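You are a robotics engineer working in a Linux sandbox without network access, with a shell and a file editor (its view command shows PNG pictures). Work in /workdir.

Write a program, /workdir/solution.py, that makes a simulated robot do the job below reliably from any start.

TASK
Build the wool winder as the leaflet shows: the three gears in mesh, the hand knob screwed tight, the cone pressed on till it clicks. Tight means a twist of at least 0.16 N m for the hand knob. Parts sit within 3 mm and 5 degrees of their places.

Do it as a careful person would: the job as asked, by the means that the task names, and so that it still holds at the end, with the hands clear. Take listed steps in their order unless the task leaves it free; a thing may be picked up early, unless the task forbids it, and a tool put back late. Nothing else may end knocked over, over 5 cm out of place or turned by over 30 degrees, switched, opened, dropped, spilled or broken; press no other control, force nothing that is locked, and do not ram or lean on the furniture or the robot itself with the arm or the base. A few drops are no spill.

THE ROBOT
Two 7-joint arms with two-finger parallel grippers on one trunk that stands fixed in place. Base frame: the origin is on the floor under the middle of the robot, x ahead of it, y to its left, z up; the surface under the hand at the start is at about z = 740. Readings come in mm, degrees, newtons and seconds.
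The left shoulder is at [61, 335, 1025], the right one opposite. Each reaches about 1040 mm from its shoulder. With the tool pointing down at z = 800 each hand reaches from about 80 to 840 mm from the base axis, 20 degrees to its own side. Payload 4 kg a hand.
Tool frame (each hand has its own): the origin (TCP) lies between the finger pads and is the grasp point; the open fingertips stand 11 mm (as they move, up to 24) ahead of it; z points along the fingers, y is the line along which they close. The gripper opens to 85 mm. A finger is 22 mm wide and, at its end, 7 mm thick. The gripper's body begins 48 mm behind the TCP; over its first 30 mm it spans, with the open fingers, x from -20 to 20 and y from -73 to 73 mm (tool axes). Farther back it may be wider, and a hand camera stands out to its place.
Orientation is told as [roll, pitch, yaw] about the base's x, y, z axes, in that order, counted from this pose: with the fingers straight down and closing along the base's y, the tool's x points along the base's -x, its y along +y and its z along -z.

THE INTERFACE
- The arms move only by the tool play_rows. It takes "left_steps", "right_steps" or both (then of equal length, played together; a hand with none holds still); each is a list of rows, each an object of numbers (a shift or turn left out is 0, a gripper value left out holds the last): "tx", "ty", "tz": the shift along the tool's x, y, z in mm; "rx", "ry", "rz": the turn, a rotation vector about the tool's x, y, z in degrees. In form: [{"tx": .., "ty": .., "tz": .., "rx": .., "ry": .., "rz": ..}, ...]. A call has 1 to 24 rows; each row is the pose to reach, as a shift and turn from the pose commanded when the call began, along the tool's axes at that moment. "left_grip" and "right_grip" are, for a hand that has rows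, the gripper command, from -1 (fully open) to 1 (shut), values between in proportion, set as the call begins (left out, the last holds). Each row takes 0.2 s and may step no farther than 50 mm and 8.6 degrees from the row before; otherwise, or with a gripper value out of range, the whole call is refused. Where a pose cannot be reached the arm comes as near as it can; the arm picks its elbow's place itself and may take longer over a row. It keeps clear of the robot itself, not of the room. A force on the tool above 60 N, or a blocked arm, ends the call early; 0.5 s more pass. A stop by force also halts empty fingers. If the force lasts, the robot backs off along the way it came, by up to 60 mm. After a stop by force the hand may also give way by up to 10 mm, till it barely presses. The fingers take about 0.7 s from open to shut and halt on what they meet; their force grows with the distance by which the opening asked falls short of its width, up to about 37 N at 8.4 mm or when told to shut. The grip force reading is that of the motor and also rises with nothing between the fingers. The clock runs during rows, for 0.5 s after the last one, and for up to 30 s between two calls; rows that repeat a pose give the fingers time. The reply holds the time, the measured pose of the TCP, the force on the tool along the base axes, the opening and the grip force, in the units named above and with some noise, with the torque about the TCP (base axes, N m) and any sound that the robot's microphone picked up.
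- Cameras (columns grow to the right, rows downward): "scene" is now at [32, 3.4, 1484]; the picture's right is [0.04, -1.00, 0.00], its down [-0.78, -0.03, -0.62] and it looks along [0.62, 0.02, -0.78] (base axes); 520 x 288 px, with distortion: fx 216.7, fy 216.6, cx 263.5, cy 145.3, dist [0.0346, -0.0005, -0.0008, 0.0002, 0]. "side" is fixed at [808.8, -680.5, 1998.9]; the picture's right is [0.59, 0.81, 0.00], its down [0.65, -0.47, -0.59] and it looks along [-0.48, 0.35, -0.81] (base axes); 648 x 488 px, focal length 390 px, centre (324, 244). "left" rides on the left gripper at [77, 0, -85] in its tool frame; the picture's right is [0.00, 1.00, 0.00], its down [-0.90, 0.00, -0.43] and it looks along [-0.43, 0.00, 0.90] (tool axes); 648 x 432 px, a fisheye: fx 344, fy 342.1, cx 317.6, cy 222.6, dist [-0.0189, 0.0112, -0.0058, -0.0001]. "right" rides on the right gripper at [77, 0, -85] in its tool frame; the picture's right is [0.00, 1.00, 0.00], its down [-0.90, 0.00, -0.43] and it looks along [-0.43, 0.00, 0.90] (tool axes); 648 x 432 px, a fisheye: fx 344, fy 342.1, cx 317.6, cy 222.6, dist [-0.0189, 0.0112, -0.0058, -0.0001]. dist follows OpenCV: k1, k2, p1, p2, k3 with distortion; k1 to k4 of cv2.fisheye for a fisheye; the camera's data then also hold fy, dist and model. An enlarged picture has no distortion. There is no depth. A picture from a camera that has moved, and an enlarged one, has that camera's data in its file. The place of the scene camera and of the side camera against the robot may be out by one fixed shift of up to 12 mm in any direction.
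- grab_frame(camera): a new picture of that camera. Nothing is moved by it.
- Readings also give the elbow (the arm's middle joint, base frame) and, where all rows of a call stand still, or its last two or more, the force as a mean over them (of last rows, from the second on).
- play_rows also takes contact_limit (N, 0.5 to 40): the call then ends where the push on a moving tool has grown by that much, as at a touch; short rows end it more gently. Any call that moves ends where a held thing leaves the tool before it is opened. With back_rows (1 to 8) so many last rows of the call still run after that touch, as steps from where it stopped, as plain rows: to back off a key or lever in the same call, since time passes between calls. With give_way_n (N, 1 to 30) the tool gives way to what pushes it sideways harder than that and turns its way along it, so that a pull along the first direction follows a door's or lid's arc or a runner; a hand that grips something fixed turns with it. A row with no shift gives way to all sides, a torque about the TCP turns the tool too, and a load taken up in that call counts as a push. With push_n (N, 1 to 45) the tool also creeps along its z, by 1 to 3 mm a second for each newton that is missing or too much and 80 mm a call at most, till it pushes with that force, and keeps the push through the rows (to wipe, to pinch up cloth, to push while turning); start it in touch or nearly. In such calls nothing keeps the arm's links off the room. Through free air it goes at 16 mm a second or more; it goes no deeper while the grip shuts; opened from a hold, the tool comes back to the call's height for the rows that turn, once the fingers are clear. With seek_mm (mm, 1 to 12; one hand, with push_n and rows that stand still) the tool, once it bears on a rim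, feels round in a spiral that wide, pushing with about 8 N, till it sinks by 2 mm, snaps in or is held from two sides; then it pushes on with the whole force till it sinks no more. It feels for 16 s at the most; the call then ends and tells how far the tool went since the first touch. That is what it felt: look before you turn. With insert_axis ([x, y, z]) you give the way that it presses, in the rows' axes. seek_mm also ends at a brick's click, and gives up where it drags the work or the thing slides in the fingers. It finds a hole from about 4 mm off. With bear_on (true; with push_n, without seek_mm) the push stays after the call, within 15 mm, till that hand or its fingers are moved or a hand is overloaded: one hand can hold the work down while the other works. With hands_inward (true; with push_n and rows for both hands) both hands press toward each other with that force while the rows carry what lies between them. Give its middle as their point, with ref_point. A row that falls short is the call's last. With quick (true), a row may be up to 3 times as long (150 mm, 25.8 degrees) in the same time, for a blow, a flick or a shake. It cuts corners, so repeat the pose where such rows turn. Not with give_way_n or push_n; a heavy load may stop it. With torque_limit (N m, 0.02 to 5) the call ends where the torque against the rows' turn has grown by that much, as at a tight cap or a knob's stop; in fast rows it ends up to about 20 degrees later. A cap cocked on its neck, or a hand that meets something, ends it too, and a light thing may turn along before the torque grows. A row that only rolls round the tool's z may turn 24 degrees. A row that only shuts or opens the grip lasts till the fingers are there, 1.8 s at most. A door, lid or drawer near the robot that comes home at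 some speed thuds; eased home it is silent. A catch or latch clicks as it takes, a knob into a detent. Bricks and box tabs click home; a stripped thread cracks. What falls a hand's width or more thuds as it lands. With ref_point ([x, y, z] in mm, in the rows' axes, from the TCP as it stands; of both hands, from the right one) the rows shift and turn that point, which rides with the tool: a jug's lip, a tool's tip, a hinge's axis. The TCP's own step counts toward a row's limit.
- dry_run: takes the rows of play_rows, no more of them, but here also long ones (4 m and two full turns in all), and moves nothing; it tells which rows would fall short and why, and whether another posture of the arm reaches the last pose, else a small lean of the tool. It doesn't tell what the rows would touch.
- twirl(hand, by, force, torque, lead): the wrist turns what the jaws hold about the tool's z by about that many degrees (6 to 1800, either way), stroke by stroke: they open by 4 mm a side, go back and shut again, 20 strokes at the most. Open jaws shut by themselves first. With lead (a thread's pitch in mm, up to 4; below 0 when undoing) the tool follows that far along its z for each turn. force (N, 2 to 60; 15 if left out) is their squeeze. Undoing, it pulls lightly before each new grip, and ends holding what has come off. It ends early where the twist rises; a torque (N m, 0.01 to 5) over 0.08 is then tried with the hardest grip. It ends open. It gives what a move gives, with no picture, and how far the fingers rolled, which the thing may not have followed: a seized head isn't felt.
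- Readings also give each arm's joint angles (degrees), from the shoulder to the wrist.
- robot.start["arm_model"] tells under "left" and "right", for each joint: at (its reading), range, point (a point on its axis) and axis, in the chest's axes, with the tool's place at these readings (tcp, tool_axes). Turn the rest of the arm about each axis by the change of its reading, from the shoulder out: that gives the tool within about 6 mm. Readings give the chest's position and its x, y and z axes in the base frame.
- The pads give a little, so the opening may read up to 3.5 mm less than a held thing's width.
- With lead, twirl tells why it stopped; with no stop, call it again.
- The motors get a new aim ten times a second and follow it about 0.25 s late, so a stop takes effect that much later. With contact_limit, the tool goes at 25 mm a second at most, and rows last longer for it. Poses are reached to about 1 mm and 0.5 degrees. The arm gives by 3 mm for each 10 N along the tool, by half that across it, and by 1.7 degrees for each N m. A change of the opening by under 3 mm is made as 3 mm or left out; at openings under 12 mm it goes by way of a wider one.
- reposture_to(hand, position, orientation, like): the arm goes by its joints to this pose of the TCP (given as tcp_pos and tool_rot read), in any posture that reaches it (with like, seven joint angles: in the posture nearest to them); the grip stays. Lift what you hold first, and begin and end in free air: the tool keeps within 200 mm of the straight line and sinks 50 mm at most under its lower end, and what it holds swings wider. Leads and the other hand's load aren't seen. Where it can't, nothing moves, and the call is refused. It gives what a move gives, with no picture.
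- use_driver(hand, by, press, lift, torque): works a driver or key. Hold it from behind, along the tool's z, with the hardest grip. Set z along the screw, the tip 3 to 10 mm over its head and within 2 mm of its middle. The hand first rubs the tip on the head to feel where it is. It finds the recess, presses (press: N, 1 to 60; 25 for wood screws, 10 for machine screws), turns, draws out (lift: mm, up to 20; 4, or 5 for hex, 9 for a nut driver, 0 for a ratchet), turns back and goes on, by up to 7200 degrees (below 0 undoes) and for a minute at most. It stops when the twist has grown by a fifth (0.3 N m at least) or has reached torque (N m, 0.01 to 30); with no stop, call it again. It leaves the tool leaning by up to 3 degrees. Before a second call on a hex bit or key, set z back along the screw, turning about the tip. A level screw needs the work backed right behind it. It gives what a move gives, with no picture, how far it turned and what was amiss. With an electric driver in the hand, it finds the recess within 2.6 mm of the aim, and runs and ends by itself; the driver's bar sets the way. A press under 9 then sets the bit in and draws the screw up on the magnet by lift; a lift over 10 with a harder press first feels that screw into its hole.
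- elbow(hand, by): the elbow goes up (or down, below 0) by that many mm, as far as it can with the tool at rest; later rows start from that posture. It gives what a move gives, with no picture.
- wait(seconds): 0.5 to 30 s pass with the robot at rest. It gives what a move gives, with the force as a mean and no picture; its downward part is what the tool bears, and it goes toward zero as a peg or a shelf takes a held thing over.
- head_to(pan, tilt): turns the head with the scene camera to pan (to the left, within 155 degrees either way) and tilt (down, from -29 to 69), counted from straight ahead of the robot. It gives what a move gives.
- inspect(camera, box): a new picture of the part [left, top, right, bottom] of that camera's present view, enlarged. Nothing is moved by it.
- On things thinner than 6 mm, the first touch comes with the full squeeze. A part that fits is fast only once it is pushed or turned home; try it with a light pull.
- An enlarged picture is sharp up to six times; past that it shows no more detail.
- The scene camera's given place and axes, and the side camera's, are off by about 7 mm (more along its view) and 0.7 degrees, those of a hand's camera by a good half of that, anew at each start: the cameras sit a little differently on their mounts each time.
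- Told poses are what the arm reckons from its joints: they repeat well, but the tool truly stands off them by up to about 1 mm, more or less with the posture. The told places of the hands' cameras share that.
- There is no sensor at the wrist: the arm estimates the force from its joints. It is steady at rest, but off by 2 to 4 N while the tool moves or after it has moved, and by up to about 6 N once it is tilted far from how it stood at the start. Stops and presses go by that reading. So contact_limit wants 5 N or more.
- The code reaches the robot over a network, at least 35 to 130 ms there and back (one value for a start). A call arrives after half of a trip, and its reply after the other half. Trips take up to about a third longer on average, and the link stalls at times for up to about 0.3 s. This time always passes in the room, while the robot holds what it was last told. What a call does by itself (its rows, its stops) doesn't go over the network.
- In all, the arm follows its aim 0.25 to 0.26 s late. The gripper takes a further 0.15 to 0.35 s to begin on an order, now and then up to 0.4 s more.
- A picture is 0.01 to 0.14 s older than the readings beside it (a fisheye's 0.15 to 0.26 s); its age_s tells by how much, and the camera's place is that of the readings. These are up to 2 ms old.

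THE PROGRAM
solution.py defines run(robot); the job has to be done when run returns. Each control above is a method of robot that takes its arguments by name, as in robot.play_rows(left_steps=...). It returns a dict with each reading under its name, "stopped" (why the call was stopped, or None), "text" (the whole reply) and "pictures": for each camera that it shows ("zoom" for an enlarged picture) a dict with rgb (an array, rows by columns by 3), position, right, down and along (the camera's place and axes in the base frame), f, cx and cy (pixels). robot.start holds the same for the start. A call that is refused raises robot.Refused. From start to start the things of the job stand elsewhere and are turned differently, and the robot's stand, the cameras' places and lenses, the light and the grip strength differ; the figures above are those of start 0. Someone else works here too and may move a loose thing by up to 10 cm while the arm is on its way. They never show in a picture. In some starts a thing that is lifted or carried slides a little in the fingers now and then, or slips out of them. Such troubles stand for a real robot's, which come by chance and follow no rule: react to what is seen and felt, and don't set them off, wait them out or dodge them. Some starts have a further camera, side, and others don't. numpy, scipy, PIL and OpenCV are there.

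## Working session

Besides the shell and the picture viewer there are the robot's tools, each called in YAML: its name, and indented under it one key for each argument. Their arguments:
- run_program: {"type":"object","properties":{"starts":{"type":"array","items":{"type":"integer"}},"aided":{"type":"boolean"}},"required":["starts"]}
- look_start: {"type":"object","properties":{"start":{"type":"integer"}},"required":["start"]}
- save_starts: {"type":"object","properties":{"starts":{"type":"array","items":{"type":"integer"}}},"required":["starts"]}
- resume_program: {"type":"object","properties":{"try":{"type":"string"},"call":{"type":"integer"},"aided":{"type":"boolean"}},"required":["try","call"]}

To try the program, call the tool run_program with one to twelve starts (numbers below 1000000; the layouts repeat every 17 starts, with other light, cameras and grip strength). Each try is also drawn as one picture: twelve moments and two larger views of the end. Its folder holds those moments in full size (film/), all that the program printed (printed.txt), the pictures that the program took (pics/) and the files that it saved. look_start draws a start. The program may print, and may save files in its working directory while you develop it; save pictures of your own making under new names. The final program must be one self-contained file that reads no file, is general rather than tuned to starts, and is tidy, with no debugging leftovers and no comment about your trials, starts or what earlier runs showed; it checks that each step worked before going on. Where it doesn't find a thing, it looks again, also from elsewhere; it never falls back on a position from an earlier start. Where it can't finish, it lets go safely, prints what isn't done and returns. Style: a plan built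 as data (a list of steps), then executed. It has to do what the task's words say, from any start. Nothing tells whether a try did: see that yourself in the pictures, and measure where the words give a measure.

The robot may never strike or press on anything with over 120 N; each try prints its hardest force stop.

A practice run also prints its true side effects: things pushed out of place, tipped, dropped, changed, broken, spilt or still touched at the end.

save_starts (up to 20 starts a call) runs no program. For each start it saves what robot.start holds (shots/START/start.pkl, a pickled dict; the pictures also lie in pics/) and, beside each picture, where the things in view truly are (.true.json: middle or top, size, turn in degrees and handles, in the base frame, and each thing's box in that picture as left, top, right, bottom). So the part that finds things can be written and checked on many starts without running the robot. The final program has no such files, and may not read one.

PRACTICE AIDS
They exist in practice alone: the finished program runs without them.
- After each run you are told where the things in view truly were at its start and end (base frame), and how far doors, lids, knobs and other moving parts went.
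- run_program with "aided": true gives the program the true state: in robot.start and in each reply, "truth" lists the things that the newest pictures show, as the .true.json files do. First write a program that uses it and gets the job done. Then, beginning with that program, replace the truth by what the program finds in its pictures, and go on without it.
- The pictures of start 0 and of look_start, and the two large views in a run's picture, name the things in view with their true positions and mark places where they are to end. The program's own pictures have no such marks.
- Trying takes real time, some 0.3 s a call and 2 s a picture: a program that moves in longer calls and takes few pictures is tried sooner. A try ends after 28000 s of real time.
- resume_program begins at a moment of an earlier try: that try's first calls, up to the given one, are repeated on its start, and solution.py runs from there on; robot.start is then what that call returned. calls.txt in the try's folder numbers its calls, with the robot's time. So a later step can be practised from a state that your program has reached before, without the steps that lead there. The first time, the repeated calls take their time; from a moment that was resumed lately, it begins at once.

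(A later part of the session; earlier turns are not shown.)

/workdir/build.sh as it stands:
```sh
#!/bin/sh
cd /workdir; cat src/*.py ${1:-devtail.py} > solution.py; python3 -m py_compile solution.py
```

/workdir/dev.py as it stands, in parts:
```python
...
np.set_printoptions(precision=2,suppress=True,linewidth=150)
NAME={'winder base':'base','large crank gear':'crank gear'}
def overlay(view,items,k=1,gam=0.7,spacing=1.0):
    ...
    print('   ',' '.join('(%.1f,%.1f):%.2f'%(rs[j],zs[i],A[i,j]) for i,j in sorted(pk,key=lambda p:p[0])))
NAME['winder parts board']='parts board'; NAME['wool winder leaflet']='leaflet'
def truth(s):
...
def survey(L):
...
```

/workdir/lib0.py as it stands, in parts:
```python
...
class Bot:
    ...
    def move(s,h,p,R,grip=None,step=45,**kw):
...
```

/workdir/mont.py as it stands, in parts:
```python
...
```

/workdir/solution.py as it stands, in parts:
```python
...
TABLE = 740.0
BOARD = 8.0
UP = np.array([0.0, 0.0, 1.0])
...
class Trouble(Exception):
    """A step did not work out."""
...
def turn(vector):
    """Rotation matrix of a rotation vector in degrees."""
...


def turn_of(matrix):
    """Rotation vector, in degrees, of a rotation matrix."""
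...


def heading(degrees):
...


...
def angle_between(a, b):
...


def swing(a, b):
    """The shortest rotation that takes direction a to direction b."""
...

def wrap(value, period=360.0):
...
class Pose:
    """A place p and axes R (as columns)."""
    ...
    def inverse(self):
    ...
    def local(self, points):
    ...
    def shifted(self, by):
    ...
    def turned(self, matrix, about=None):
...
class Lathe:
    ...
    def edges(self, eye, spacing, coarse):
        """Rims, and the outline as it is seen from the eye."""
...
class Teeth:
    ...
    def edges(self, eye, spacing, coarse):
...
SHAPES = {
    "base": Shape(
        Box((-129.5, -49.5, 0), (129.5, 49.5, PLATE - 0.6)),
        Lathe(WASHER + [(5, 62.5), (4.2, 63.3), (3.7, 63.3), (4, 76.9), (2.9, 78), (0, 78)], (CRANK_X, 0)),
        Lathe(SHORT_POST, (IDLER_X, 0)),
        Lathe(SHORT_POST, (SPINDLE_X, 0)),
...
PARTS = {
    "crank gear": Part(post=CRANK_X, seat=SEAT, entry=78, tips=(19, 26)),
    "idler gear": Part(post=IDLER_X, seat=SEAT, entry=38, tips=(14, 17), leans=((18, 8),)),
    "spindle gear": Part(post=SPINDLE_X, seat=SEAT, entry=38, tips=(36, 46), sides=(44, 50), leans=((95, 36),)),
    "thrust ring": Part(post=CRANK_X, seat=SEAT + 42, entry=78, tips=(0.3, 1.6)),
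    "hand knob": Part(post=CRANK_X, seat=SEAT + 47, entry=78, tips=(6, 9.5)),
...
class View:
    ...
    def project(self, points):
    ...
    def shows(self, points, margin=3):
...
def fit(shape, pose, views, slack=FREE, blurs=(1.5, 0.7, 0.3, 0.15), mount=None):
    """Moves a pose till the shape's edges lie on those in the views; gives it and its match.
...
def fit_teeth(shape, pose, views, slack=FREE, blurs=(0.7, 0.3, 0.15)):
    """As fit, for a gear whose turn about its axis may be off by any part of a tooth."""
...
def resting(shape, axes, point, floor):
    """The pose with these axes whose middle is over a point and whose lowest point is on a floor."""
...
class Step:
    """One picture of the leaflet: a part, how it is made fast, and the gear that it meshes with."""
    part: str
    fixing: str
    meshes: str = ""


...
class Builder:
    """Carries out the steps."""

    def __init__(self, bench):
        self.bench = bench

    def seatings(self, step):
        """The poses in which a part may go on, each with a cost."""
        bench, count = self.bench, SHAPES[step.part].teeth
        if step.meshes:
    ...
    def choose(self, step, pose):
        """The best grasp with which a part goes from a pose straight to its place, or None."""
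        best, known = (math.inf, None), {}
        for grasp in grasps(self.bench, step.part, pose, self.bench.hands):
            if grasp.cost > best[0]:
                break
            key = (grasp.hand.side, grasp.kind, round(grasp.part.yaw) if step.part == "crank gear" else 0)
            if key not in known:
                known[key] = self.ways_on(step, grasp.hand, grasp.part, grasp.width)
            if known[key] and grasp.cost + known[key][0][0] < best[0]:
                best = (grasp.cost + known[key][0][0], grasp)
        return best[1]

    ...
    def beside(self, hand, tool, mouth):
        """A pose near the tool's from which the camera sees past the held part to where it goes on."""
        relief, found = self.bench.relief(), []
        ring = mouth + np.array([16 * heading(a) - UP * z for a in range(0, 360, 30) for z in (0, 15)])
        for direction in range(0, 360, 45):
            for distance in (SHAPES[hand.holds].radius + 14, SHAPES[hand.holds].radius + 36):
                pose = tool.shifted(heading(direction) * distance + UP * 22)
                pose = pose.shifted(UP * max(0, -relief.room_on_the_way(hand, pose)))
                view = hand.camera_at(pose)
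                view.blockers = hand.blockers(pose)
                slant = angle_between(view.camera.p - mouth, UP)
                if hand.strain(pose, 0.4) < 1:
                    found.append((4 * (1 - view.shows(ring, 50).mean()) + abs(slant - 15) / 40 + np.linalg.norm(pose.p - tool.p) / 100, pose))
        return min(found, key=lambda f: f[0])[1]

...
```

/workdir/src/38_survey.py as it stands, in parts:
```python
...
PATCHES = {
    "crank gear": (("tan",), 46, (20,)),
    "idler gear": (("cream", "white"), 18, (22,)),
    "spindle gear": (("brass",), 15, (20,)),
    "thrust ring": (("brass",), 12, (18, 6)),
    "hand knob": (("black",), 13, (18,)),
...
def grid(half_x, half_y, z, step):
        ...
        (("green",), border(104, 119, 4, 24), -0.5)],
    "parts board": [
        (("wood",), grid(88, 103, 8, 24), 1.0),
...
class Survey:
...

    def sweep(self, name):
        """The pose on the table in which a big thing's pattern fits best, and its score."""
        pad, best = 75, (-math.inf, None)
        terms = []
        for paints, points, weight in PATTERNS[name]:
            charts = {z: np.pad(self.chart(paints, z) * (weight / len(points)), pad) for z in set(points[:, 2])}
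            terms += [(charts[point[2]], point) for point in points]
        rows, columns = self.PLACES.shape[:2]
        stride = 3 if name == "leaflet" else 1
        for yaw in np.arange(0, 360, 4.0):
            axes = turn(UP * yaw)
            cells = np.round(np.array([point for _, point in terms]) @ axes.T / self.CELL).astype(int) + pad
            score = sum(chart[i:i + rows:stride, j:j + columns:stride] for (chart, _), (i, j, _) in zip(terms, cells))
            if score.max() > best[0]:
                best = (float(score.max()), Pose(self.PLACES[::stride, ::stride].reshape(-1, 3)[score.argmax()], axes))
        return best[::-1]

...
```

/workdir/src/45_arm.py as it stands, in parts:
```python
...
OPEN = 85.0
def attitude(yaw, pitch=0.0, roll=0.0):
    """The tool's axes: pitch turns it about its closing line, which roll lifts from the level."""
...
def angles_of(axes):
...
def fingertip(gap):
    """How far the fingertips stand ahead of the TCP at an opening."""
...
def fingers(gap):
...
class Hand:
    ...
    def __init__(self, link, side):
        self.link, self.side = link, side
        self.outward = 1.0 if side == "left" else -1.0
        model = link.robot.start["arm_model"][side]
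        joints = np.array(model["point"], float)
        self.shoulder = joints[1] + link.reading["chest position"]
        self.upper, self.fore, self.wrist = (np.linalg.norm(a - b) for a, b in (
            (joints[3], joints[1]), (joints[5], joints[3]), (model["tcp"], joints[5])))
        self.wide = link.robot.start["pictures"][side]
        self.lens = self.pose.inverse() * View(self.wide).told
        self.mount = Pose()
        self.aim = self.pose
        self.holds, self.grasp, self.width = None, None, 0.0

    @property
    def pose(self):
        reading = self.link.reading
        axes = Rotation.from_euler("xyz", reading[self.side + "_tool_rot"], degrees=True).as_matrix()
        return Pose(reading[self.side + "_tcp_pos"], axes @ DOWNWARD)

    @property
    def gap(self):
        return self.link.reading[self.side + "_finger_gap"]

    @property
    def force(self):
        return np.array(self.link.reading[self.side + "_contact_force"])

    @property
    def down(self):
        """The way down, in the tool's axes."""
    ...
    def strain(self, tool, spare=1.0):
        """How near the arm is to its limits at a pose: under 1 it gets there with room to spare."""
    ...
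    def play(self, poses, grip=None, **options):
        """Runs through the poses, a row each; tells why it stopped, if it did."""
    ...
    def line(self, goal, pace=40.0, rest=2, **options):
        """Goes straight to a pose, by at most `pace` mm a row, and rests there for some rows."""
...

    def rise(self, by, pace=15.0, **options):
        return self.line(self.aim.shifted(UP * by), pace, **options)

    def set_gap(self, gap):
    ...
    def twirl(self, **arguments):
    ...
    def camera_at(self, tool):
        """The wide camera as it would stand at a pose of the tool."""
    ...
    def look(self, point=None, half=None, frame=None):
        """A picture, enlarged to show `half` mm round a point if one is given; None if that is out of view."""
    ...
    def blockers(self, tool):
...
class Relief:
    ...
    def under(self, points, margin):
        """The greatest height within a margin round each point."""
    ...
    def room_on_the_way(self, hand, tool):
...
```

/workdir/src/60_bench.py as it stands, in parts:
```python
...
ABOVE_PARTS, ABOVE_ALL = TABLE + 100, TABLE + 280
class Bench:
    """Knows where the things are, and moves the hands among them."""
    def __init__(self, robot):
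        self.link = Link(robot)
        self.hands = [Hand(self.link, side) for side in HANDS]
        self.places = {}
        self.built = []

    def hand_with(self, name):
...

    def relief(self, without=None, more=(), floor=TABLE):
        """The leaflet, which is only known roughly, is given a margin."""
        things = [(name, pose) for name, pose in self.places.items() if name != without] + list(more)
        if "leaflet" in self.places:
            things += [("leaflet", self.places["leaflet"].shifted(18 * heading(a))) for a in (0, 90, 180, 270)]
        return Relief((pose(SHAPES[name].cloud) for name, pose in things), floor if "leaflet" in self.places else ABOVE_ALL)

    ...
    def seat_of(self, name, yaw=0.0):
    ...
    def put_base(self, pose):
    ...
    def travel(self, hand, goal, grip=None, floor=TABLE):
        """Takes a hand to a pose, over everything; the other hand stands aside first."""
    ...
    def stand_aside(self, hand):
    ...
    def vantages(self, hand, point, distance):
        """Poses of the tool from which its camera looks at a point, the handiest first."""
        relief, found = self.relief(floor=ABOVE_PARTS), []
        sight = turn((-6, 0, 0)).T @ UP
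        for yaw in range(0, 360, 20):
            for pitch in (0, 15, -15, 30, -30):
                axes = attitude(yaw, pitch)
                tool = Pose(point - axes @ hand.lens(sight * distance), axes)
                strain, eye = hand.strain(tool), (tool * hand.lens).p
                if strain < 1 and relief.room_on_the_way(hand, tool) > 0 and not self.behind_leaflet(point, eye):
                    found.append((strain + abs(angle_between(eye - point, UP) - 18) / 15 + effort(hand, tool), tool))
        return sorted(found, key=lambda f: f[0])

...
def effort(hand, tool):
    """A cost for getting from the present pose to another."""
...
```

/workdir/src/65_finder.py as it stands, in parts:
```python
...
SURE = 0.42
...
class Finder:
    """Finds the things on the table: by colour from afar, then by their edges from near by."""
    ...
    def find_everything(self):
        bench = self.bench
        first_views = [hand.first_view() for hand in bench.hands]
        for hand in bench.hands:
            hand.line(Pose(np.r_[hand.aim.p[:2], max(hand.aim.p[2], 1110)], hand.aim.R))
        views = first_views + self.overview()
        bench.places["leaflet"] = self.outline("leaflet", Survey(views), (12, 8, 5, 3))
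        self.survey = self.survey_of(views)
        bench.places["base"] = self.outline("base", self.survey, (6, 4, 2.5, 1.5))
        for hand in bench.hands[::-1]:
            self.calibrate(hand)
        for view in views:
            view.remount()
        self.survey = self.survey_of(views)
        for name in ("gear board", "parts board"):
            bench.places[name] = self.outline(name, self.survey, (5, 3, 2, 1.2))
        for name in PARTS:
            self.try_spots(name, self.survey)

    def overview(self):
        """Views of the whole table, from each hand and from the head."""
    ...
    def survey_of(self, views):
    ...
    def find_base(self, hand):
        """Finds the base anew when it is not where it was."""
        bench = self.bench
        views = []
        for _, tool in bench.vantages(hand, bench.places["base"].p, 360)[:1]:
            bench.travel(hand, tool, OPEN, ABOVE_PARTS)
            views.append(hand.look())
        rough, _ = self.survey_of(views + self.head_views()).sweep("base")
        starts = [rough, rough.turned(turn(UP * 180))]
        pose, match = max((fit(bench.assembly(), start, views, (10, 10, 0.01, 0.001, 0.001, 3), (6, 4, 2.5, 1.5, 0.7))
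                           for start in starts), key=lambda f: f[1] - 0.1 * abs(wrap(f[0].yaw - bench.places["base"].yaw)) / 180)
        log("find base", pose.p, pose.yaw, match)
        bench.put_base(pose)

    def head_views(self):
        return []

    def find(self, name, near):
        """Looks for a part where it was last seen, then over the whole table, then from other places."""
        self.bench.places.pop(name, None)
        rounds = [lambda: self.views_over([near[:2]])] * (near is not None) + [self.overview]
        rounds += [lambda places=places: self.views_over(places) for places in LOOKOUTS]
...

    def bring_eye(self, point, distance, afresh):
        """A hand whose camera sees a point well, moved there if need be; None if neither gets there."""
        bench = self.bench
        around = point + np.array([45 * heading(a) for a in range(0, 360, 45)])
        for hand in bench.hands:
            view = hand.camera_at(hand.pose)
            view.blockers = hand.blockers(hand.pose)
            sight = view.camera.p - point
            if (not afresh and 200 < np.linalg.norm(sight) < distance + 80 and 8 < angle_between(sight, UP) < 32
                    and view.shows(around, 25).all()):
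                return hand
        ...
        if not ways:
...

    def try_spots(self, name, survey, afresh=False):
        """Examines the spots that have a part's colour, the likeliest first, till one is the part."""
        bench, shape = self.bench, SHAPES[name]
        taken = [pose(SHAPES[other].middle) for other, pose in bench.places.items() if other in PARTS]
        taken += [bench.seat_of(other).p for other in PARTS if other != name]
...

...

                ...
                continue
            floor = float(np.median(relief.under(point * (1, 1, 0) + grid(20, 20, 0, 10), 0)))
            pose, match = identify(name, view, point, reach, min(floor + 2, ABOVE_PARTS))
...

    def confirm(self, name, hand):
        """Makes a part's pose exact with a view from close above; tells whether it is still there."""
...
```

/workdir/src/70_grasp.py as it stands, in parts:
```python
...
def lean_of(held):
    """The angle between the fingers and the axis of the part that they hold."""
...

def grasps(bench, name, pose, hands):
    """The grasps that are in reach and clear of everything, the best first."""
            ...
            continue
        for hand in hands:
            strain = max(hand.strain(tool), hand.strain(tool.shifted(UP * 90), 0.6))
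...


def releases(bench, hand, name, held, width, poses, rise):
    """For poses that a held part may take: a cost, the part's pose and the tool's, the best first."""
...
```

```bash
cd /workdir; sed -n 80,100p runs/010*/printed.txt | cut -c1-400; cat runs/011*/printed.txt | cut -c1-500; ls pics v | head -60; cat runs/010_start13/calls.txt | sed -n 1,12p | cut -c1-200
```

```text
#80 push [ 2.43  0.81 11.55] [-3.7, -1.1, 24.7] [-0.17, 0.0, 0.05] 30.8 []
#81 push [ 4.23  1.51 11.05] [-2.8, -1.3, 29.7] [-0.21, -0.03, 0.23] 30.8 []
#82 push [ 4.53  2.01 10.65] [-3.2, -0.2, 34.2] [-0.17, 0.08, 0.22] 30.8 []
#83 push [ 4.63  2.91 10.25] [-4.8, -0.7, 44.3] [-0.36, 0.33, 0.12] 31.2 []
#84 eased [4.73 2.31 9.95] [-1.6, -0.1, 27.8] [-0.1, -0.06, 0.14] 31.2 []
#85 SEATED winding cone [1.93 2.59 7.31] 3.63 3.22 0.2
#86 take yarn guide right ('top', 59, 0) 45.6 [ 707.67 -446.7   751.1 ] 0.07 [ 0.67 -0.7   2.1 ] 0.72
#87 down None [ 0.2   0.   -0.31]
#88 gap 22.0 21.6 48.2
#89 held [-0.57  0.2  85.29] [-0.33  0.12  0.8 ] [-0.05 -0.38  0.92] 0.51 22.0
#90 base [ 568.47 -168.43  739.91] -18.07 [-0.99  0.37  0.04] 0.07
#91 held [-0.76  0.69 85.12] [-0.18  0.48 -0.17] [-0.19  0.01 -0.16] 0.53 22.0
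#92 over [-0.06 -0.19  0.17]
#93 slide [ 0.34 -0.19  0.47] [-0.9, -0.5, 3.3] [0.26, 0.08, -0.09] 22.0 []
#94 SEATED yarn guide [-0.66 -0.21  0.93] 0.49 5.68 0.62
27.2 [0.08, -0.17, 0.02] [('winder ba', [569.0, -167.0, 779.0], -18.0, [740.0, 818.0]), ('hand knob', [505.0, -146.0, 812.0], -131.0, [804.0, 820.0])]
0 [1.2, 0.4, 153.0] [0.11, -0.23, 0.26] [-1.0, -0.7, 0.3] 27.2 [('winder ba', [569.0, -167.0, 779.0], -18.0, [740.0, 818.0]), ('hand knob', [505.0, -146.0, 812.0], -132.0, [804.0, 820.0])] []
1 [1.2, 0.3, 151.4] [-0.03, -0.12, 0.28] [-0.9, -0.4, 0.5] 27.2 [('winder ba', [569.0, -167.0, 779.0], -18.0, [740.0, 818.0]), ('hand knob', [505.0, -146.0, 812.0], -134.0, [804.0, 820.0])] []
2 [1.2, 0.5, 150.0] [0.06, -0.14, 0.27] [-0.7, -0.2, 0.3] 27.2 [('winder ba', [569.0, -167.0, 779.0], -18.0, [740.0, 818.0]), ('hand knob', [505.0, -146.0, 812.0], -135.0, [804.0, 820.0])] []
3 [1.2, 0.4, 148.6] [0.13, -0.2, 0.34] [-0.4, -0.4, 0.3] 27.2 [('winder ba', [569.0, -167.0, 779.0], -18.0, [740.0, 818.0]), ('hand knob', [505.0, -146.0, 812.0], -136.0, [804.0, 820.0])] []
4 [1.1, 0.5, 146.9] [0.16, -0.1, 0.47] [0.1, -0.9, 0.1] 27.2 [('winder ba', [569.0, -167.0, 779.0], -18.0, [740.0, 818.0]), ('hand knob', [505.0, -146.0, 812.0], -138.0, [804.0, 820.0])] []
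5 [1.1, 0.5, 145.8] [0.29, -0.06, 0.61] [-0.5, -1.6, 1.0] 27.2 [('winder ba', [569.0, -167.0, 779.0], -18.0, [740.0, 818.0]), ('hand knob', [505.0, -146.0, 812.0], -138.0, [804.0, 820.0])] []
6 [1.0, 0.8, 144.3] [0.22, 0.01, 0.53] [0.8, -1.1, 0.8] 27.2 [('winder ba', [569.0, -167.0, 779.0], -18.0, [740.0, 818.0]), ('hand knob', [505.0, -146.0, 812.0], -138.0, [804.0, 820.0])] []
7 [1.0, 0.7, 143.1] [0.24, 0.14, 0.67] [0.0, -1.5, 0.1] 27.6 [('winder ba', [569.0, -167.0, 779.0], -18.0, [740.0, 818.0]), ('hand knob', [505.0, -146.0, 812.0], -138.0, [804.0, 820.0])] []
8 [1.0, 0.7, 141.6] [0.31, 0.04, 0.51] [-0.1, -1.8, 0.5] 27.6 [('winder ba', [569.0, -167.0, 779.0], -18.0, [740.0, 818.0]), ('hand knob', [505.0, -146.0, 812.0], -138.0, [804.0, 820.0])] []
9 [1.0, 0.6, 140.1] [0.16, 0.02, 0.57] [-0.7, -0.7, 0.2] 27.6 [('winder ba', [569.0, -167.0, 779.0], -18.0, [740.0, 818.0]), ('hand knob', [505.0, -146.0, 812.0], -138.0, [804.0, 820.0])] []
10 [0.9, 0.6, 138.2] [0.04, -0.21, 0.59] [-0.4, -1.2, 0.2] 27.6 [('winder ba', [569.0, -167.0, 779.0], -18.0, [740.0, 818.0]), ('hand knob', [505.0, -146.0, 812.0], -138.0, [804.0, 820.0])] []
11 [0.8, 0.5, 136.9] [-0.04, -0.05, 0.56] [-0.2, -0.3, 1.0] 27.9 [('winder ba', [569.0, -167.0, 779.0], -18.0, [740.0, 818.0]), ('hand knob', [505.0, -146.0, 812.0], -138.0, [804.0, 820.0])] []
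12 [0.8, 0.5, 135.2] [0.1, -0.03, 0.48] [-0.2, -1.2, 0.8] 27.9 [('winder ba', [569.0, -167.0, 779.0], -18.0, [740.0, 818.0]), ('hand knob', [505.0, -146.0, 812.0], -138.0, [804.0, 820.0])] []
13 [0.7, 1.0, 133.5] [0.17, -0.16, 0.38] [-1.1, -0.5, 0.9] 27.9 [('winder ba', [569.0, -167.0, 779.0], -18.0, [740.0, 818.0]), ('hand knob', [505.0, -146.0, 812.0], -138.0, [804.0, 820.0])] []
pics:

v:
a.png
b.png
c.png
scenes.png
1 4.7 s play_rows
2 5.9 s play_rows
3 6.9 s play_rows
4 8.1 s play_rows
5 14.9 s reposture_to
6 19.1 s play_rows
7 19.3 s inspect
8 23.5 s play_rows
9 23.6 s inspect
10 27.9 s play_rows
11 28.0 s inspect
12 32.3 s play_rows
```

```bash
cd /workdir; ls runs/001_start0/pics runs/003_start5/pics | head -50; ls runs/010_start13/pics | tail -20
```

```text
runs/001_start0/pics:
000_left.json
000_left.png
000_right.json
000_right.png
000_scene.json
000_scene.png
000_side.json
000_side.png
001_zoom.json
001_zoom.png
002_zoom.json
002_zoom.png
003_zoom.json
003_zoom.png
004_zoom.json
004_zoom.png
005_zoom.json
005_zoom.png
006_zoom.json
006_zoom.png
007_zoom.json
007_zoom.png

runs/003_start5/pics:
000_left.json
000_left.png
000_right.json
000_right.png
000_scene.json
000_scene.png
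000_side.json
000_side.png
003_scene.json
003_scene.png
004_zoom.json
004_zoom.png
005_zoom.json
005_zoom.png
006_zoom.json
006_zoom.png
007_zoom.json
007_zoom.png
010_left.json
010_left.png
011_zoom.json
011_zoom.png
012_zoom.json
012_zoom.png
013_zoom.json
176_zoom.json
176_zoom.png
181_zoom.json
181_zoom.png
183_zoom.json
183_zoom.png
184_zoom.json
184_zoom.png
201_zoom.json
201_zoom.png
203_zoom.json
203_zoom.png
208_zoom.json
208_zoom.png
210_zoom.json
210_zoom.png
211_zoom.json
211_zoom.png
219_zoom.json
219_zoom.png
```

```bash
cd /workdir; ls runs/003_start5/pics/*.png | tr '\n' ' '; python3 mont.py v/a.png 4 0.5 runs/003_start5/pics/00[4-7]_zoom.png runs/003_start5/pics/01[0-9]_*.png
```

```text
runs/003_start5/pics/000_left.png runs/003_start5/pics/000_right.png runs/003_start5/pics/000_scene.png runs/003_start5/pics/000_side.png runs/003_start5/pics/003_scene.png runs/003_start5/pics/004_zoom.png runs/003_start5/pics/005_zoom.png runs/003_start5/pics/006_zoom.png runs/003_start5/pics/007_zoom.png runs/003_start5/pics/010_left.png runs/003_start5/pics/011_zoom.png runs/003_start5/pics/012_zoom.png runs/003_start5/pics/013_zoom.png runs/003_start5/pics/014_zoom.png 
```

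View /workdir/v/a.png

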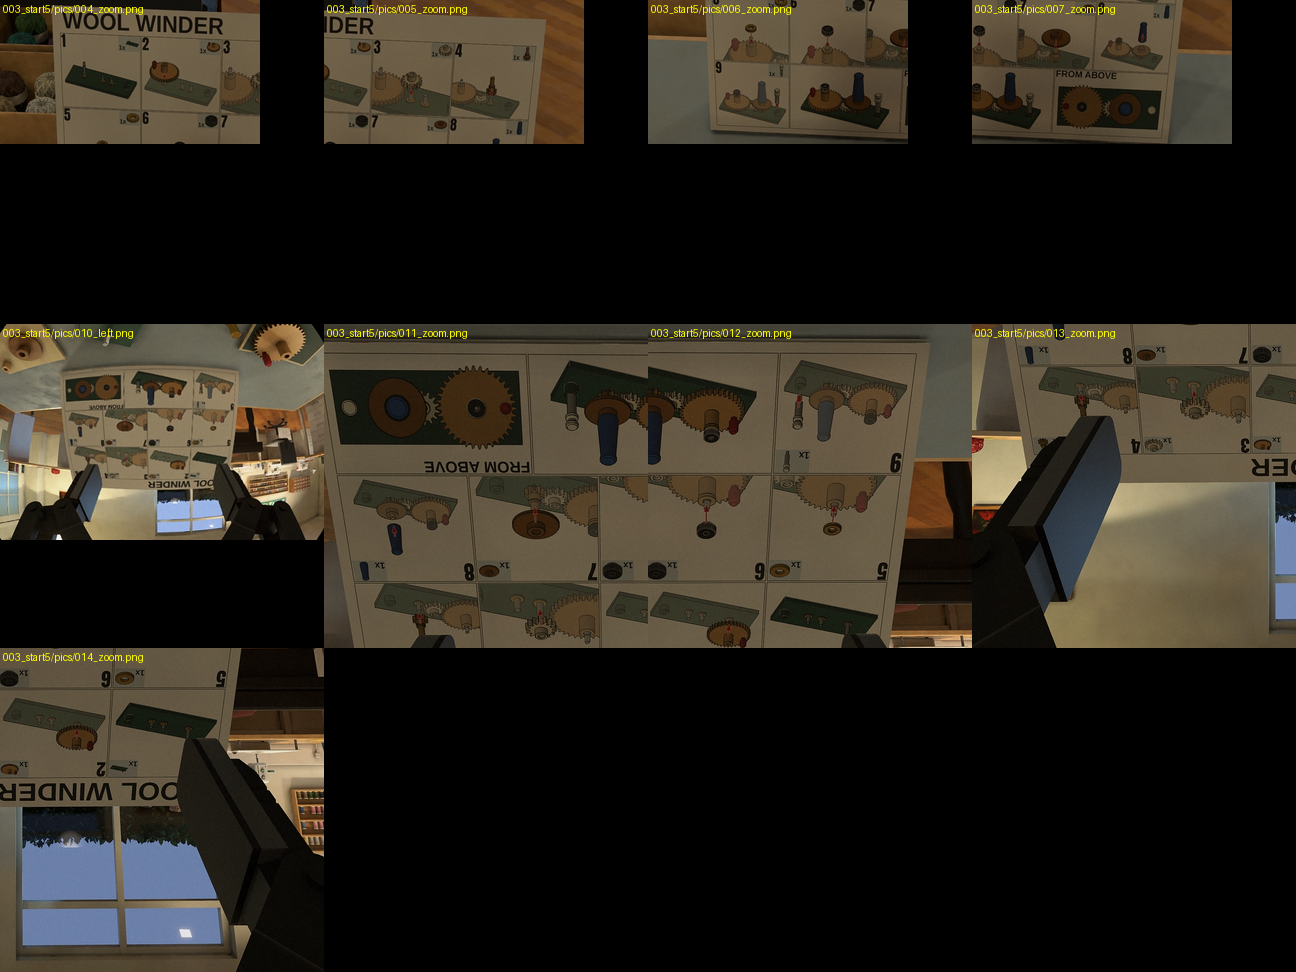

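```bash
cd /workdir; cp src/80_build.py old_80_build.txt
cat > src/80_build.py <<'EOF'

# ---------------------------------------------------------------- handling parts

class Handler:
    """Takes parts up, keeps track of them in the fingers, and sets them down."""

    def __init__(self, bench, finder):
        self.bench, self.finder = bench, finder

    def grip(self, name, grasp):
        """Shuts the fingers on a part, looking on the way whether it is still there."""
        bench, hand = self.bench, grasp.hand
        above = grasp.tool.shifted(UP * 55)
        above = above.shifted(UP * max(0, -bench.relief().room_on_the_way(hand, above)))
        bench.travel(hand, above, OPEN)
        tool = self.aim_at(name, grasp, 6.0)
        hand.line(tool.shifted(UP * (above.p[2] - tool.p[2])), grip=grasp.opening, rest=3)
        stopped = hand.line(tool, pace=5, contact_limit=8)
        if stopped and hand.pose.p[2] - tool.p[2] > 1.2:
            bench.misses.append(grasp.tool)
            raise Trouble(f"the fingers met something on their way down: {stopped}")
        tool = self.aim_at(name, grasp, 3.5)
        aside = (tool.p - hand.pose.p) * (1, 1, 0)
        if np.linalg.norm(aside) > 1.2:
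            hand.line(hand.aim.shifted(aside), contact_limit=8)
        hand.play([hand.aim] * 4, grip=0)
        log("gap", hand.gap, grasp.width, hand.pose.p - tool.p)
        if abs(hand.gap - grasp.width) > 3.5:
            bench.misses.append(grasp.tool)
            hand.set_gap(max(grasp.opening, hand.gap + 8))
            bench.lose(name)
            raise Trouble("the fingers did not shut on it as they should")
        hand.holds, hand.width = name, hand.gap
        hand.grasp = hand.pose.inverse() * bench.places[name]
        bench.lose(name)

    def aim_at(self, name, grasp, allowed):
        """The tool's pose for a grasp, after a fresh look at the part."""
        if not self.finder.confirm(name, grasp.hand):
            self.bench.lose(name)
            raise Trouble("it is no longer where it was")
        pose = self.bench.places[name]
        planned = grasp.tool * grasp.part
        change = swing(planned.axis, pose.axis)
        tool = Pose(pose.p, change @ planned.R) * grasp.part.inverse()
        if np.linalg.norm(tool.p - grasp.tool.p) > allowed or angle_between(planned.axis, pose.axis) > 1.5 * allowed:
            raise Trouble("it lies otherwise than was thought")
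        grasp.tool = tool
        return tool

    def check_hold(self, hand):
        """Measures how the part lies in the fingers; tells by how much that has changed."""
        name, shape, before = hand.holds, SHAPES[hand.holds], hand.grasp
        if hand.gap < 0.4 * hand.width:
            raise Trouble("it has slipped out of the fingers")
        view = hand.look(hand.pose(before(shape.middle)), shape.size + 10, frame=hand.pose)
        view.blockers = view.blockers[:1]
        held, match = fit_teeth(shape, before, [view], (2, 0.6, 2, 1.5, 4, 5), (1.5, 0.8, 0.3, 0.15))
        if match < max(0.8 * hand.best_match, SURE):
            pivot = UP * (fingertip(hand.gap) - 10)
            starts = [before.turned(turn((0, swung, 0)), pivot).shifted(hand.pose.R.T @ UP * -sunk)
                      for swung in (0, 12, -12, 26, -26) for sunk in (0, 5, 11)]
            fits = [fit(shape, start, [view], (4, 1, 4, 3, 10, 8), (3, 2, 1.2, 0.7, 0.3, 0.15)) for start in starts]
            other, better = fit_teeth(shape, max(fits, key=lambda f: f[1])[0], [view], (2, 0.6, 2, 1.5, 4, 5))
            log("  slid?", match, better, other.p - before.p, turn_of(other.R @ before.R.T))
            if better > match + 0.04:
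                held, match = other, better
        log("held", held.p, held.p - before.p, turn_of(held.R @ before.R.T), match, hand.gap, view=(view, shape, held))
        hand.grasp, hand.best_match, hand.sure = held, max(match, hand.best_match), match > 0.25
        return max(np.linalg.norm(held.p - before.p), angle_between(held.axis, before.axis))

    def let_go(self, hand, spare=14.0):
        """Opens the fingers and draws them up and away."""
        name, pose = hand.holds, hand.carried
        hand.set_gap(hand.width + spare)
        hand.holds, hand.best_match = None, 0.0
        self.bench.places[name] = pose
        self.finder.close_views.pop(name, None)
        top = pose(SHAPES[name].cloud)[:, 2].max()
        hand.rise(max(top + 40 - hand.aim.p[2], 55), rest=0)
        hand.set_gap(OPEN)

    def put_down(self, hand, pose):
        """Sets the part down on the table in a pose."""
        name, shape = hand.holds, SHAPES[hand.holds]
        tool = pose * hand.grasp.inverse()
        self.bench.travel(hand, tool.shifted(UP * 30))
        if hand.sure:
            self.check_hold(hand)
            tool = Pose(pose.p, swing(hand.carried.axis, pose.axis) @ hand.carried.R) * hand.grasp.inverse()
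            hand.line(tool.shifted(UP * 12), pace=8)
        stopped = hand.line(tool.shifted(-UP * 3), pace=1.5, contact_limit=5)
        log("put down", name, stopped, hand.carried.p, hand.carried.tilt, hand.force)
        hand.rise(1.2)
        sure = hand.sure
        self.let_go(hand, spare=24.0)
        if not (sure and self.finder.confirm(name, hand)):
            self.bench.lose(name)
EOF
cat > src/85_build.py <<'EOF'


# ---------------------------------------------------------------- building

@dataclass(frozen=True)
class Step:
    """One picture of the leaflet: a part, how it is made fast, and the gear that it meshes with."""
    part: str
    fixing: str
    meshes: str = ""


PLAN = [
    Step("crank gear", "slide"),
    Step("idler gear", "slide", meshes="crank gear"),
    Step("spindle gear", "slide", meshes="idler gear"),
    Step("thrust ring", "slide"),
    Step("hand knob", "screw"),
    Step("platter", "slide"),
    Step("winding cone", "click"),
    Step("yarn guide", "slide"),
]
THREAD, TIGHT = 1.25, 0.32


class Planner:
    """Chooses how to take a part, and where to bring it."""

    def __init__(self, bench, finder):
        self.bench, self.finder = bench, finder

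    def seatings(self, step):
        """The poses in which a part may go on, each with a cost; gears' teeth fall between their mates'."""
        bench, count = self.bench, SHAPES[step.part].teeth
        if step.meshes:
            mate = (bench.places["base"].inverse() * bench.places[step.meshes]).yaw * SHAPES[step.meshes].teeth / 360
            yaws = 180 + (np.arange(count) - mate + 0.5) * 360 / count
        else:
            yaws = np.arange(0, 360, 15.0)
        if step.part == "crank gear":
            return [(1.5 * (yaw != 0) + abs(yaw) / 40, bench.seat_of(step.part, yaw)) for yaw in wrap(yaws) if abs(yaw) <= 105]
        return [(0.0, bench.seat_of(step.part, yaw)) for yaw in yaws]

    def ways_on(self, step, hand, held, width):
        """The ways in which a part that is held so goes to its place."""
        if step.fixing == "screw" and (lean_of(held) > 5 or np.hypot(*held(UP * 8)[:2]) > 2.5):
            return []
        part = PARTS[step.part]
        return releases(self.bench, hand, step.part, held, width, self.seatings(step), part.entry - part.seat + 35)

    def rests(self, name, hand, axes):
        """Poses on free, level places near the part's seat, each with a cost."""
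        bench, shape = self.bench, SHAPES[name]
        relief, seat = bench.relief(name), bench.seat_of(name).p
        reach = np.hypot(*((shape.cloud - shape.middle) @ axes.T)[:, :2].T).max()
        places = grid(220, 420, TABLE, 20) + (560, 0, 0)
        places = places[self.finder.survey.on_table(places, reach + 45)]
        floors = relief.under(places, reach + 24)
        level = np.all([relief.under(places + (reach + 6) * heading(a), 2) > floors - 1 for a in range(0, 360, 45)], 0)
        found = []
        for place, floor in zip(places[level & (floors < TABLE + BOARD + 1)], floors[level & (floors < TABLE + BOARD + 1)]):
            strains = [min(other.strain(Pose(place + UP * 40, attitude(yaw))) for yaw in (0, 90, 180, 270)) for other in bench.hands]
            crowded = relief.under(place, reach + 60) > floor + 12
            cost = np.linalg.norm(place - seat) / 300 + sum(min(strain, 1.5) for strain in strains) + 0.5 * crowded
            found.append((cost + np.linalg.norm(place - hand.shoulder) / 900, place, floor))
        kept = []
        for cost, place, floor in sorted(found, key=lambda f: f[0]):
            if len(kept) < 8 and all(np.linalg.norm(place - other) > 55 for _, other, _ in kept):
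                kept.append((cost, place, floor))
        return [(cost, resting(shape, turn(UP * yaw) @ axes, place, floor)) for cost, place, floor in kept for yaw in range(0, 360, 30)]

    def ways_down(self, name, hand, held, width, rests):
        return releases(self.bench, hand, name, held, width + 12, rests, 60)

    def resting_axes(self, name):
        """A part is set down upright unless it would hardly stand."""
        return turn((0, PARTS[name].leans[0][0], 0)) if name == "yarn guide" else np.eye(3)

    def best_grasp(self, step, pose, ways):
        best, known = (math.inf, None), {}
        for grasp in grasps(self.bench, step.part, pose):
            if grasp.cost > best[0]:
                break
            key = (grasp.hand.side, grasp.kind, round(grasp.part.yaw) if step.part == "crank gear" else 0)
            if key not in known:
                known[key] = ways(grasp)
            if known[key] and grasp.cost + known[key][0][0] < best[0]:
                best = (grasp.cost + known[key][0][0], grasp)
        return best[1]

    def direct_grasp(self, step, pose):
        """The best grasp with which a part goes from a pose straight to its place, or None."""
        return self.best_grasp(step, pose, lambda g: self.ways_on(step, g.hand, g.part, g.width))

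    def any_grasp(self, step):
        """A direct grasp, or else one with which the part can be brought to a better place."""
        name, pose = step.part, self.bench.places[step.part]
        grasp = self.direct_grasp(step, pose)
        if grasp is None:
            rests = {hand: self.rests(name, hand, self.resting_axes(name)) for hand in self.bench.hands}
            grasp = self.best_grasp(step, pose, lambda g: self.ways_down(name, g.hand, g.part, g.width, rests[g.hand]))
        if grasp is None:
            self.bench.lose(name)
            raise Trouble("no way to take it was found")
        return grasp

    def better_place(self, step, hand):
        """Where to set a held part down so that it can be taken anew."""
        name = step.part
        for axes in (self.resting_axes(name), hand.carried.R):
            ways = self.ways_down(name, hand, hand.grasp, hand.width, self.rests(name, hand, axes))
            for _, pose, _ in ways[:40:1 if name == "yarn guide" else 5]:
                if self.direct_grasp(step, pose):
                    return pose
            if ways:
                return ways[0][1]
        raise Trouble("no free place for it was found")

    def beside(self, hand, tool, mouth):
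        """A pose near the tool's from which the camera sees past the held part to where it goes on."""
        relief, found = self.bench.relief(), []
        ring = mouth + np.array([16 * heading(a) - UP * z for a in range(0, 360, 30) for z in (0, 15)])
        for direction in range(0, 360, 45):
            for distance in (SHAPES[hand.holds].radius + 14, SHAPES[hand.holds].radius + 36):
                pose = tool.shifted(heading(direction) * distance + UP * 22)
                pose = pose.shifted(UP * max(0, -relief.room_on_the_way(hand, pose)))
                view = hand.camera_at(pose)
                view.blockers = hand.blockers(pose)
                slant = angle_between(view.camera.p - mouth, UP)
                cost = 4 * (1 - view.shows(ring, 50).mean()) + abs(slant - 15) / 40 + np.linalg.norm(pose.p - tool.p) / 100
                found.append((cost + 10 * (hand.strain(pose, 0.4) >= 1), pose))
        return min(found, key=lambda f: f[0])[1]


class Builder:
    """Carries out the steps."""

    ROUNDS = 18

    def __init__(self, robot):
        self.bench = Bench(robot)
        self.finder = Finder(self.bench)
        self.handler = Handler(self.bench, self.finder)
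        self.planner = Planner(self.bench, self.finder)
        self.fast = set()

    def persist(self, what, move):
        """Repeats a move, putting things right after any trouble, till it reports that all is done."""
        for _ in range(self.ROUNDS):
            try:
                if move():
                    return
            except Trouble as trouble:
                print(f"{what}: {trouble}")
                self.recover()
        raise Trouble(f"gave up on the {what}")

    def recover(self):
        """Notes what has left the fingers, and draws the hands up out of the way."""
        for hand in self.bench.hands:
            if hand.holds and hand.gap < 0.4 * hand.width:
                self.bench.last_seen[hand.holds] = hand.carried.p
                hand.holds, hand.best_match = None, 0.0
            if hand.pose.p[2] < ABOVE_PARTS + 30:
                hand.aim = hand.pose
                hand.rise(45)

    def advance(self, step):
        """Does the next thing that a step needs; tells whether it is complete."""
        bench, name = self.bench, step.part
        hand = bench.hand_with(name)
        if hand:
            ways = hand.sure and self.planner.ways_on(step, hand, hand.grasp, hand.width)
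            if ways:
                self.bring_over(step, hand, min(ways, key=lambda way: way[0] + effort(hand, way[2]))[1])
                self.make_fast(step, hand)
            else:
                self.handler.put_down(hand, self.planner.better_place(step, hand))
            return False
        if name not in bench.places:
            self.finder.find(name)
        height = bench.height_on_post(name)
        if height is not None and height < 1.8 and (step.fixing == "slide" or name in self.fast):
            bench.accept(name)
            return True
        grasp = self.planner.any_grasp(step)
        log("grasp", name, grasp.hand.side, grasp.kind, angles_of(grasp.tool.R), grasp.opening, grasp.cost, height)
        self.handler.grip(name, grasp)
        if height is None:
            grasp.hand.rise(32, pace=8)
            self.handler.check_hold(grasp.hand)
        else:
            self.make_fast(step, grasp.hand)
        return False

    def bring_over(self, step, hand, seating):
        """Brings the held part to just over its post, after a fresh look at both."""
        bench, part = self.bench, PARTS[step.part]
        rise = UP * (part.entry - part.seat)
        bench.travel(hand, self.planner.beside(hand, seating.shifted(rise) * hand.grasp.inverse(), seating.p + rise))
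        if not self.finder.confirm_base(hand, seating.p + rise, step.meshes):
            self.finder.find_base(hand)
            raise Trouble("the base was not where it had been")
        self.handler.check_hold(hand)
        for attempt in range(3):
            seating = min((pose for _, pose in self.planner.seatings(step)),
                          key=lambda pose: np.linalg.norm(turn_of(pose.R @ hand.carried.R.T)))
            if not SHAPES[step.part].teeth:
                seating = Pose(seating.p, swing(hand.carried.axis, UP) @ hand.carried.R)
            if not hand.sure or angle_between(hand.carried.axis, UP) > 6:
                raise Trouble("it has shifted in the fingers")
            over = seating.shifted(rise + UP * 8) * hand.grasp.inverse()
            if attempt == 0:
                hand.glide(over.shifted(UP * (hand.aim.p[2] - over.p[2])), pace=20, rest=0)
            hand.glide(over, pace=10)
            if self.handler.check_hold(hand) < 0.9:
                break

    def make_fast(self, step, hand):
        """Seats the part that is over or on its post, lets go, and looks at how it sits."""
        getattr(self, step.fixing)(step, hand)
        self.handler.let_go(hand)
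        self.finder.check_post(step.part, hand)

    def height(self, hand):
        """How far the held part's foot is above its seat."""
        return hand.carried.p[2] - self.bench.seat_of(hand.holds).p[2]

    def lower(self, hand, height, pace=2.5):
        """Lowers the held part till it bears on something, or to a little under a height."""
        stopped = hand.rise(height - 3.5 - self.height(hand), pace, contact_limit=7)
        log("lower", self.height(hand), hand.force, hand.gap, stopped and stopped[:60])
        if hand.gap < 0.4 * hand.width:
            raise Trouble("it has slipped out of the fingers")
        if self.height(hand) < height - 3:
            raise Trouble("it met no seat")

    def feel_in(self, hand):
        """Feels round for the post with the part that has caught on it."""
        hand.play([hand.aim] * 2, push_n=9, seek_mm=4, insert_axis=hand.down)
        log("seek", self.height(hand), hand.force, hand.gap)

    def slide(self, step, hand):
        rest, pitch = PARTS[step.part].rest, 360 / max(SHAPES[step.part].teeth, 1)
        twists, searches = [k * pitch / 6 for k in (1, -2, 3, -4, 5, -3)], 2
        while True:
            self.lower(hand, rest)
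            if self.height(hand) < rest + 1.8:
                return
            if step.meshes and self.height(hand) < 14 and twists:
                lifted = hand.aim.shifted(UP * 3.5)
                hand.play([lifted] * 2)
                hand.line(lifted.turned(turn(UP * twists.pop(0)), hand.carried.p))
            elif searches:
                searches -= 1
                self.feel_in(hand)
            else:
                raise Trouble("it does not go on")

    def screw(self, step, hand):
        name = step.part
        if self.height(hand) > PARTS[name].rest + 1.8:
            self.slide(step, hand)
        for _ in range(5):
            told = hand.twirl(by=900, force=22, torque=TIGHT, lead=THREAD)
            log("twirl", told, self.height(hand), hand.gap, self.bench.link.reading["text"][-200:])
            if "twist" in told and self.height(hand) < 3:
                self.fast.add(name)
            if told:
                return

    def click(self, step, hand):
        part = PARTS[step.part]
        self.lower(hand, 0, pace=1.5)
        if self.height(hand) > part.entry - part.seat - 1.5:
            self.feel_in(hand)
        for force in (10, 15, 20, 25, 30, 35, 45):
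            hand.play([hand.aim] * 8, push_n=force, insert_axis=hand.down)
            log("push", force, self.height(hand), hand.carried.p, hand.force, hand.gap)
            if "click" in self.bench.link.reading["text"]:
                self.fast.add(step.part)
                break
        hand.rise(force * 0.2, pace=3)
        log("eased", self.height(hand), hand.force)

    def clear(self):
        """Sets down whatever is still held, and takes both hands away from the work."""
        for hand in self.bench.hands:
            if hand.holds:
                step = next(step for step in PLAN if step.part == hand.holds)
                self.handler.put_down(hand, self.planner.better_place(step, hand))
        for hand in self.bench.hands:
            self.bench.stand_aside(hand)
        return True


def run(robot):
    builder = Builder(robot)
    try:
        builder.persist("survey", builder.finder.find_everything)
        for step in PLAN:
            builder.persist(step.part, lambda: builder.advance(step))
            print(f"{step.part}: in place")
    except Trouble as trouble:
        print(f"Stopped, {trouble}. Not done:", ", ".join(step.part for step in PLAN if step.part not in builder.bench.built))
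    try:
        builder.persist("way out", builder.clear)
    except Trouble as trouble:
        print(f"The hands are not clear, {trouble}.")
EOF
python3 - <<'EOF'
import re
def sub(f,a,b,c=1):
    s=open(f).read(); assert a in s,(f,a); open(f,'w').write(s.replace(a,b,c))
f='src/45_arm.py'
sub(f,"        self.holds, self.grasp, self.width = None, None, 0.0\n","        self.holds, self.grasp, self.width = None, None, 0.0\n        self.best_match, self.sure = 0.0, True\n")
sub(f,'''    @property
    def gap(self):''','''    @property
    def carried(self):
        """The pose of the part in the fingers."""
        return self.pose * self.grasp

    @property
    def gap(self):''')
sub(f,'''    def rise(self''','''    def glide(self, goal, **options):
        """As line, where nothing should stop it."""
        stopped = self.line(goal, **options)
        if stopped:
            raise Trouble(f"the {self.side} hand was stopped: {stopped}")

    def rise(self''')
f='src/60_bench.py'
sub(f,"        self.built = []\n","        self.last_seen = {}\n        self.built = []\n        self.misses = []\n")
sub(f,'''    def relief(self''','''    def lose(self, name):
        """Notes that a part is no longer known to be where it was."""
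        if name in self.places:
            self.last_seen[name] = self.places.pop(name)(SHAPES[name].middle)

    def height_on_post(self, name):
        """How far above its seat a part is; None unless it is on its post."""
        part, pose = PARTS[name], self.places[name]
        x, y, z = pose.p - self.seat_of(name).p
        return z if math.hypot(x, y) < 2.8 and pose.tilt < 6 and -3 < z < part.entry - part.seat + 1.5 else None

    def accept(self, name):
        """Takes a seated part as a piece of the assembly."""
        self.places[name] = self.seat_of(name, self.places[name].yaw - self.places["base"].yaw)
        self.built.append(name)
        self.misses.clear()

    def relief(self''')
sub(f,"sight = turn((-6, 0, 0)).T @ UP","sight = turn((6, 0, 0)) @ UP")
f='src/70_grasp.py'
sub(f,"def grasps(bench, name, pose, hands):","def grasps(bench, name, pose):")
sub(f,"for hand in hands:","for hand in bench.hands:")
sub(f,"        for hand in bench.hands:","        cost += 1.5 * sum(np.linalg.norm(miss.p - tool.p) < 8 and abs(miss.R[:, 1] @ tool.R[:, 1]) > 0.9\n                          and miss.axis @ tool.axis > 0.98 for miss in bench.misses)\n        for hand in bench.hands:")
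f='src/38_survey.py'
sub(f,'''    def sweep(self''','''    def on_table(self, points, margin):
        """Which points lie on the table top, at least a margin from its edge."""
        cells = np.round((points - self.PLACES[0, 0]) / self.CELL).astype(int)
        return cv2.distanceTransform(self.table, cv2.DIST_L2, 3)[cells[:, 0], cells[:, 1]] * self.CELL > margin

    def sweep(self''')
f='src/65_finder.py'
sub(f,"            self.try_spots(name, self.survey)\n","            self.try_spots(name, self.survey)\n        return True\n")
sub(f,'''        for view in views:
            view.blockers = view.blockers[:2] + [(SHAPES["leaflet"], self.bench.places["leaflet"])]
''','''        leaflet = SHAPES["leaflet"]
        for view in views:
            view.blockers = [b for b in view.blockers if b[0] is not leaflet] + [(leaflet, self.bench.places["leaflet"])]
''')
sub(f,"self.survey_of(views + self.head_views())","self.survey_of(views or self.overview())")
sub(f,'''    def head_views(self):
        return []

    def find(self, name, near):
        """Looks for a part where it was last seen, then over the whole table, then from other places."""
        self.bench.places.pop(name, None)
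''','''    def confirm_base(self, hand, point, gear=""):
        """Makes the base's pose exact round a point, and the turn of a gear on it; tells whether it is still there."""
        bench, assembly = self.bench, self.bench.assembly()
        view = hand.look(point - UP * 12, 55)
        if view is None:
            return False
        base, match = fit(assembly, bench.places["base"], [view], (3, 3, 0.3, 0.001, 0.001, 0.5), (3.0, 2.0, 1.2, 0.7, 0.3, 0.15))
        log("base", base.p, base.yaw, base(bench.places["base"].local(point)) - point, match, view=(view, assembly, base))
        if match < 0.2:
            return False
        bench.put_base(Pose(np.r_[base.p[:2], TABLE], base.R))
        if gear:
            pose, match = fit_teeth(SHAPES[gear], bench.places[gear], [view], (0.3, 0.3, 0.3, 0.01, 0.01, 20))
            log("mate", pose.yaw - bench.places[gear].yaw, match)
            bench.places[gear] = bench.seat_of(gear, pose.yaw - base.yaw)
        return True

    def check_post(self, name, hand):
        """Looks whether a part that was just let go is on its post, and how high."""
        bench, shape, part = self.bench, SHAPES[name], PARTS[name]
        left = bench.places.pop(name)
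        bench.last_seen[name] = left.p
        point = left(shape.middle)
        if angle_between(hand.pose.axis, -UP) > 30:
            hand = self.bring_eye(point, 230, afresh=True, more=[(name, left)]) or hand
        view = hand.look(point, max(shape.size + 12, 55))
        if view is None:
            return
        pose, match = fit_teeth(shape, left, [view], (1.5, 1.5, 4, 2, 2, 10), (2.0, 1.2, 0.7, 0.3, 0.15))
        view.blockers.append((shape, pose))
        base, support = fit(bench.assembly(), bench.places["base"], [view], (3, 3, 0.1, 0.001, 0.001, 0.5), (3.0, 2.0, 1.2, 0.7, 0.3, 0.15))
        if support > 0.2:
            bench.put_base(Pose(np.r_[base.p[:2], TABLE], base.R))
        else:
            self.find_base(hand)
        log("POST", name, pose.p - bench.seat_of(name).p, pose.tilt, pose.yaw - base.yaw, match, support, view=(view, shape, pose))
        if match > SURE - 0.1:
            bench.places[name] = pose

    def find(self, name):
        """Looks for a part where it was last seen, then over the whole table, then from other places."""
        near = self.bench.last_seen.get(name)
''')
sub(f,"def bring_eye(self, point, distance, afresh):","def bring_eye(self, point, distance, afresh, more=()):")
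sub(f,"grid(20, 20, 0, 10), 0)","grid(20, 20, 0, 10), 2)")
EOF
python3 - <<'EOF'
def sub(f,a,b,c=1):
    s=open(f).read(); assert a in s,(f,a); open(f,'w').write(s.replace(a,b,c))
f='/workdir/src/65_finder.py'
sub(f,"def bring_eye(self, point, distance, afresh, more=()):","def bring_eye(self, point, distance, afresh):")
sub(f,'''        left = bench.places.pop(name)
        bench.last_seen[name] = left.p
        point = left(shape.middle)
        if angle_between(hand.pose.axis, -UP) > 30:
            hand = self.bring_eye(point, 230, afresh=True, more=[(name, left)]) or hand
''','''        left = bench.places[name]
        point = left(shape.middle)
        if angle_between(hand.pose.axis, -UP) > 30:
            hand = self.bring_eye(point, 230, afresh=True) or hand
        bench.lose(name)
''')
sub(f,"bench, shape, part = self.bench, SHAPES[name], PARTS[name]\n        left","bench, shape = self.bench, SHAPES[name]\n        left")
EOF
cat > devtail.py <<'EOF'

import pickle, traceback, os, time, sys
from PIL import Image
np.set_printoptions(precision=2, suppress=True, linewidth=200)
_n=[0]; _T={}; _calls=[0]; _t=[0.0]; _last=[None]
NAME={'winder base':'base','large crank gear':'crank gear','winder parts board':'parts board','wool winder leaflet':'leaflet'}
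def log(*a, view=None):
    _n[0]+=1; extra=''
    if view is not None and view[0] is not None:
        v,shape,pose=view
        nm=next((k for k,s in SHAPES.items() if s is shape),'base')
        if nm in _T and a[0]!='held':
            c=pose(shape.middle) if nm!='base' else pose(UP*39)
            extra=' |err %s tilt %s'%(np.round(c-_T[nm]['centre'],0),_T[nm]['tilt'])
        im=(255*(v.rgb/255.)**.7).astype(np.uint8).copy()
        P=pose(shape.edges(pose.local(v.camera.p),1.5)[0]); P=P[v.shows(P)]
        for u,w in v.project(P): cv2.circle(im,(int(u*16),int(w*16)),10,(255,0,255),-1,cv2.LINE_AA,4)
        Image.fromarray(im).save('o%03d_%s.jpg'%(_n[0],str(a[0]).replace(' ','_')),quality=80)
    print('#%d c%d t%.0f'%(_n[0],_calls[0],_t[0]), *[round(float(x),2) if isinstance(x,(float,np.floating)) else x for x in a], extra, flush=True)
class _Spy:
    def __init__(s,r): s._r=r; s.start=r.start; s.Refused=r.Refused
    def __getattr__(s,k):
        f=getattr(s._r,k)
        def g(**kw):
            _calls[0]+=1
            r=f(**kw); _t[0]=r.get('t',_t[0])
            for t in r.get('truth') or []: _T[NAME.get(t['name'],t['name'])]=t
            odd=[l[:170] for l in r.get('text','').split('\n') if any(w in l.lower() for w in ('sound','heard','click','thud','crack','left the','slid','reach'))]
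            if odd: print('   !',k,odd,flush=True)
            return r
        return g
_run=run
def run(robot):
    t0=time.process_time()
    try: _run(_Spy(robot))
    except Exception: print(traceback.format_exc())
    print('CPU %.0f s, calls %d, t %.0f'%(time.process_time()-t0,_calls[0],_t[0]))
EOF
./build.sh && python3 -m pyflakes solution.py 2>&1 | head; wc -l solution.py
```

```text
python3.13: No module named pyflakes
1978 solution.py
```

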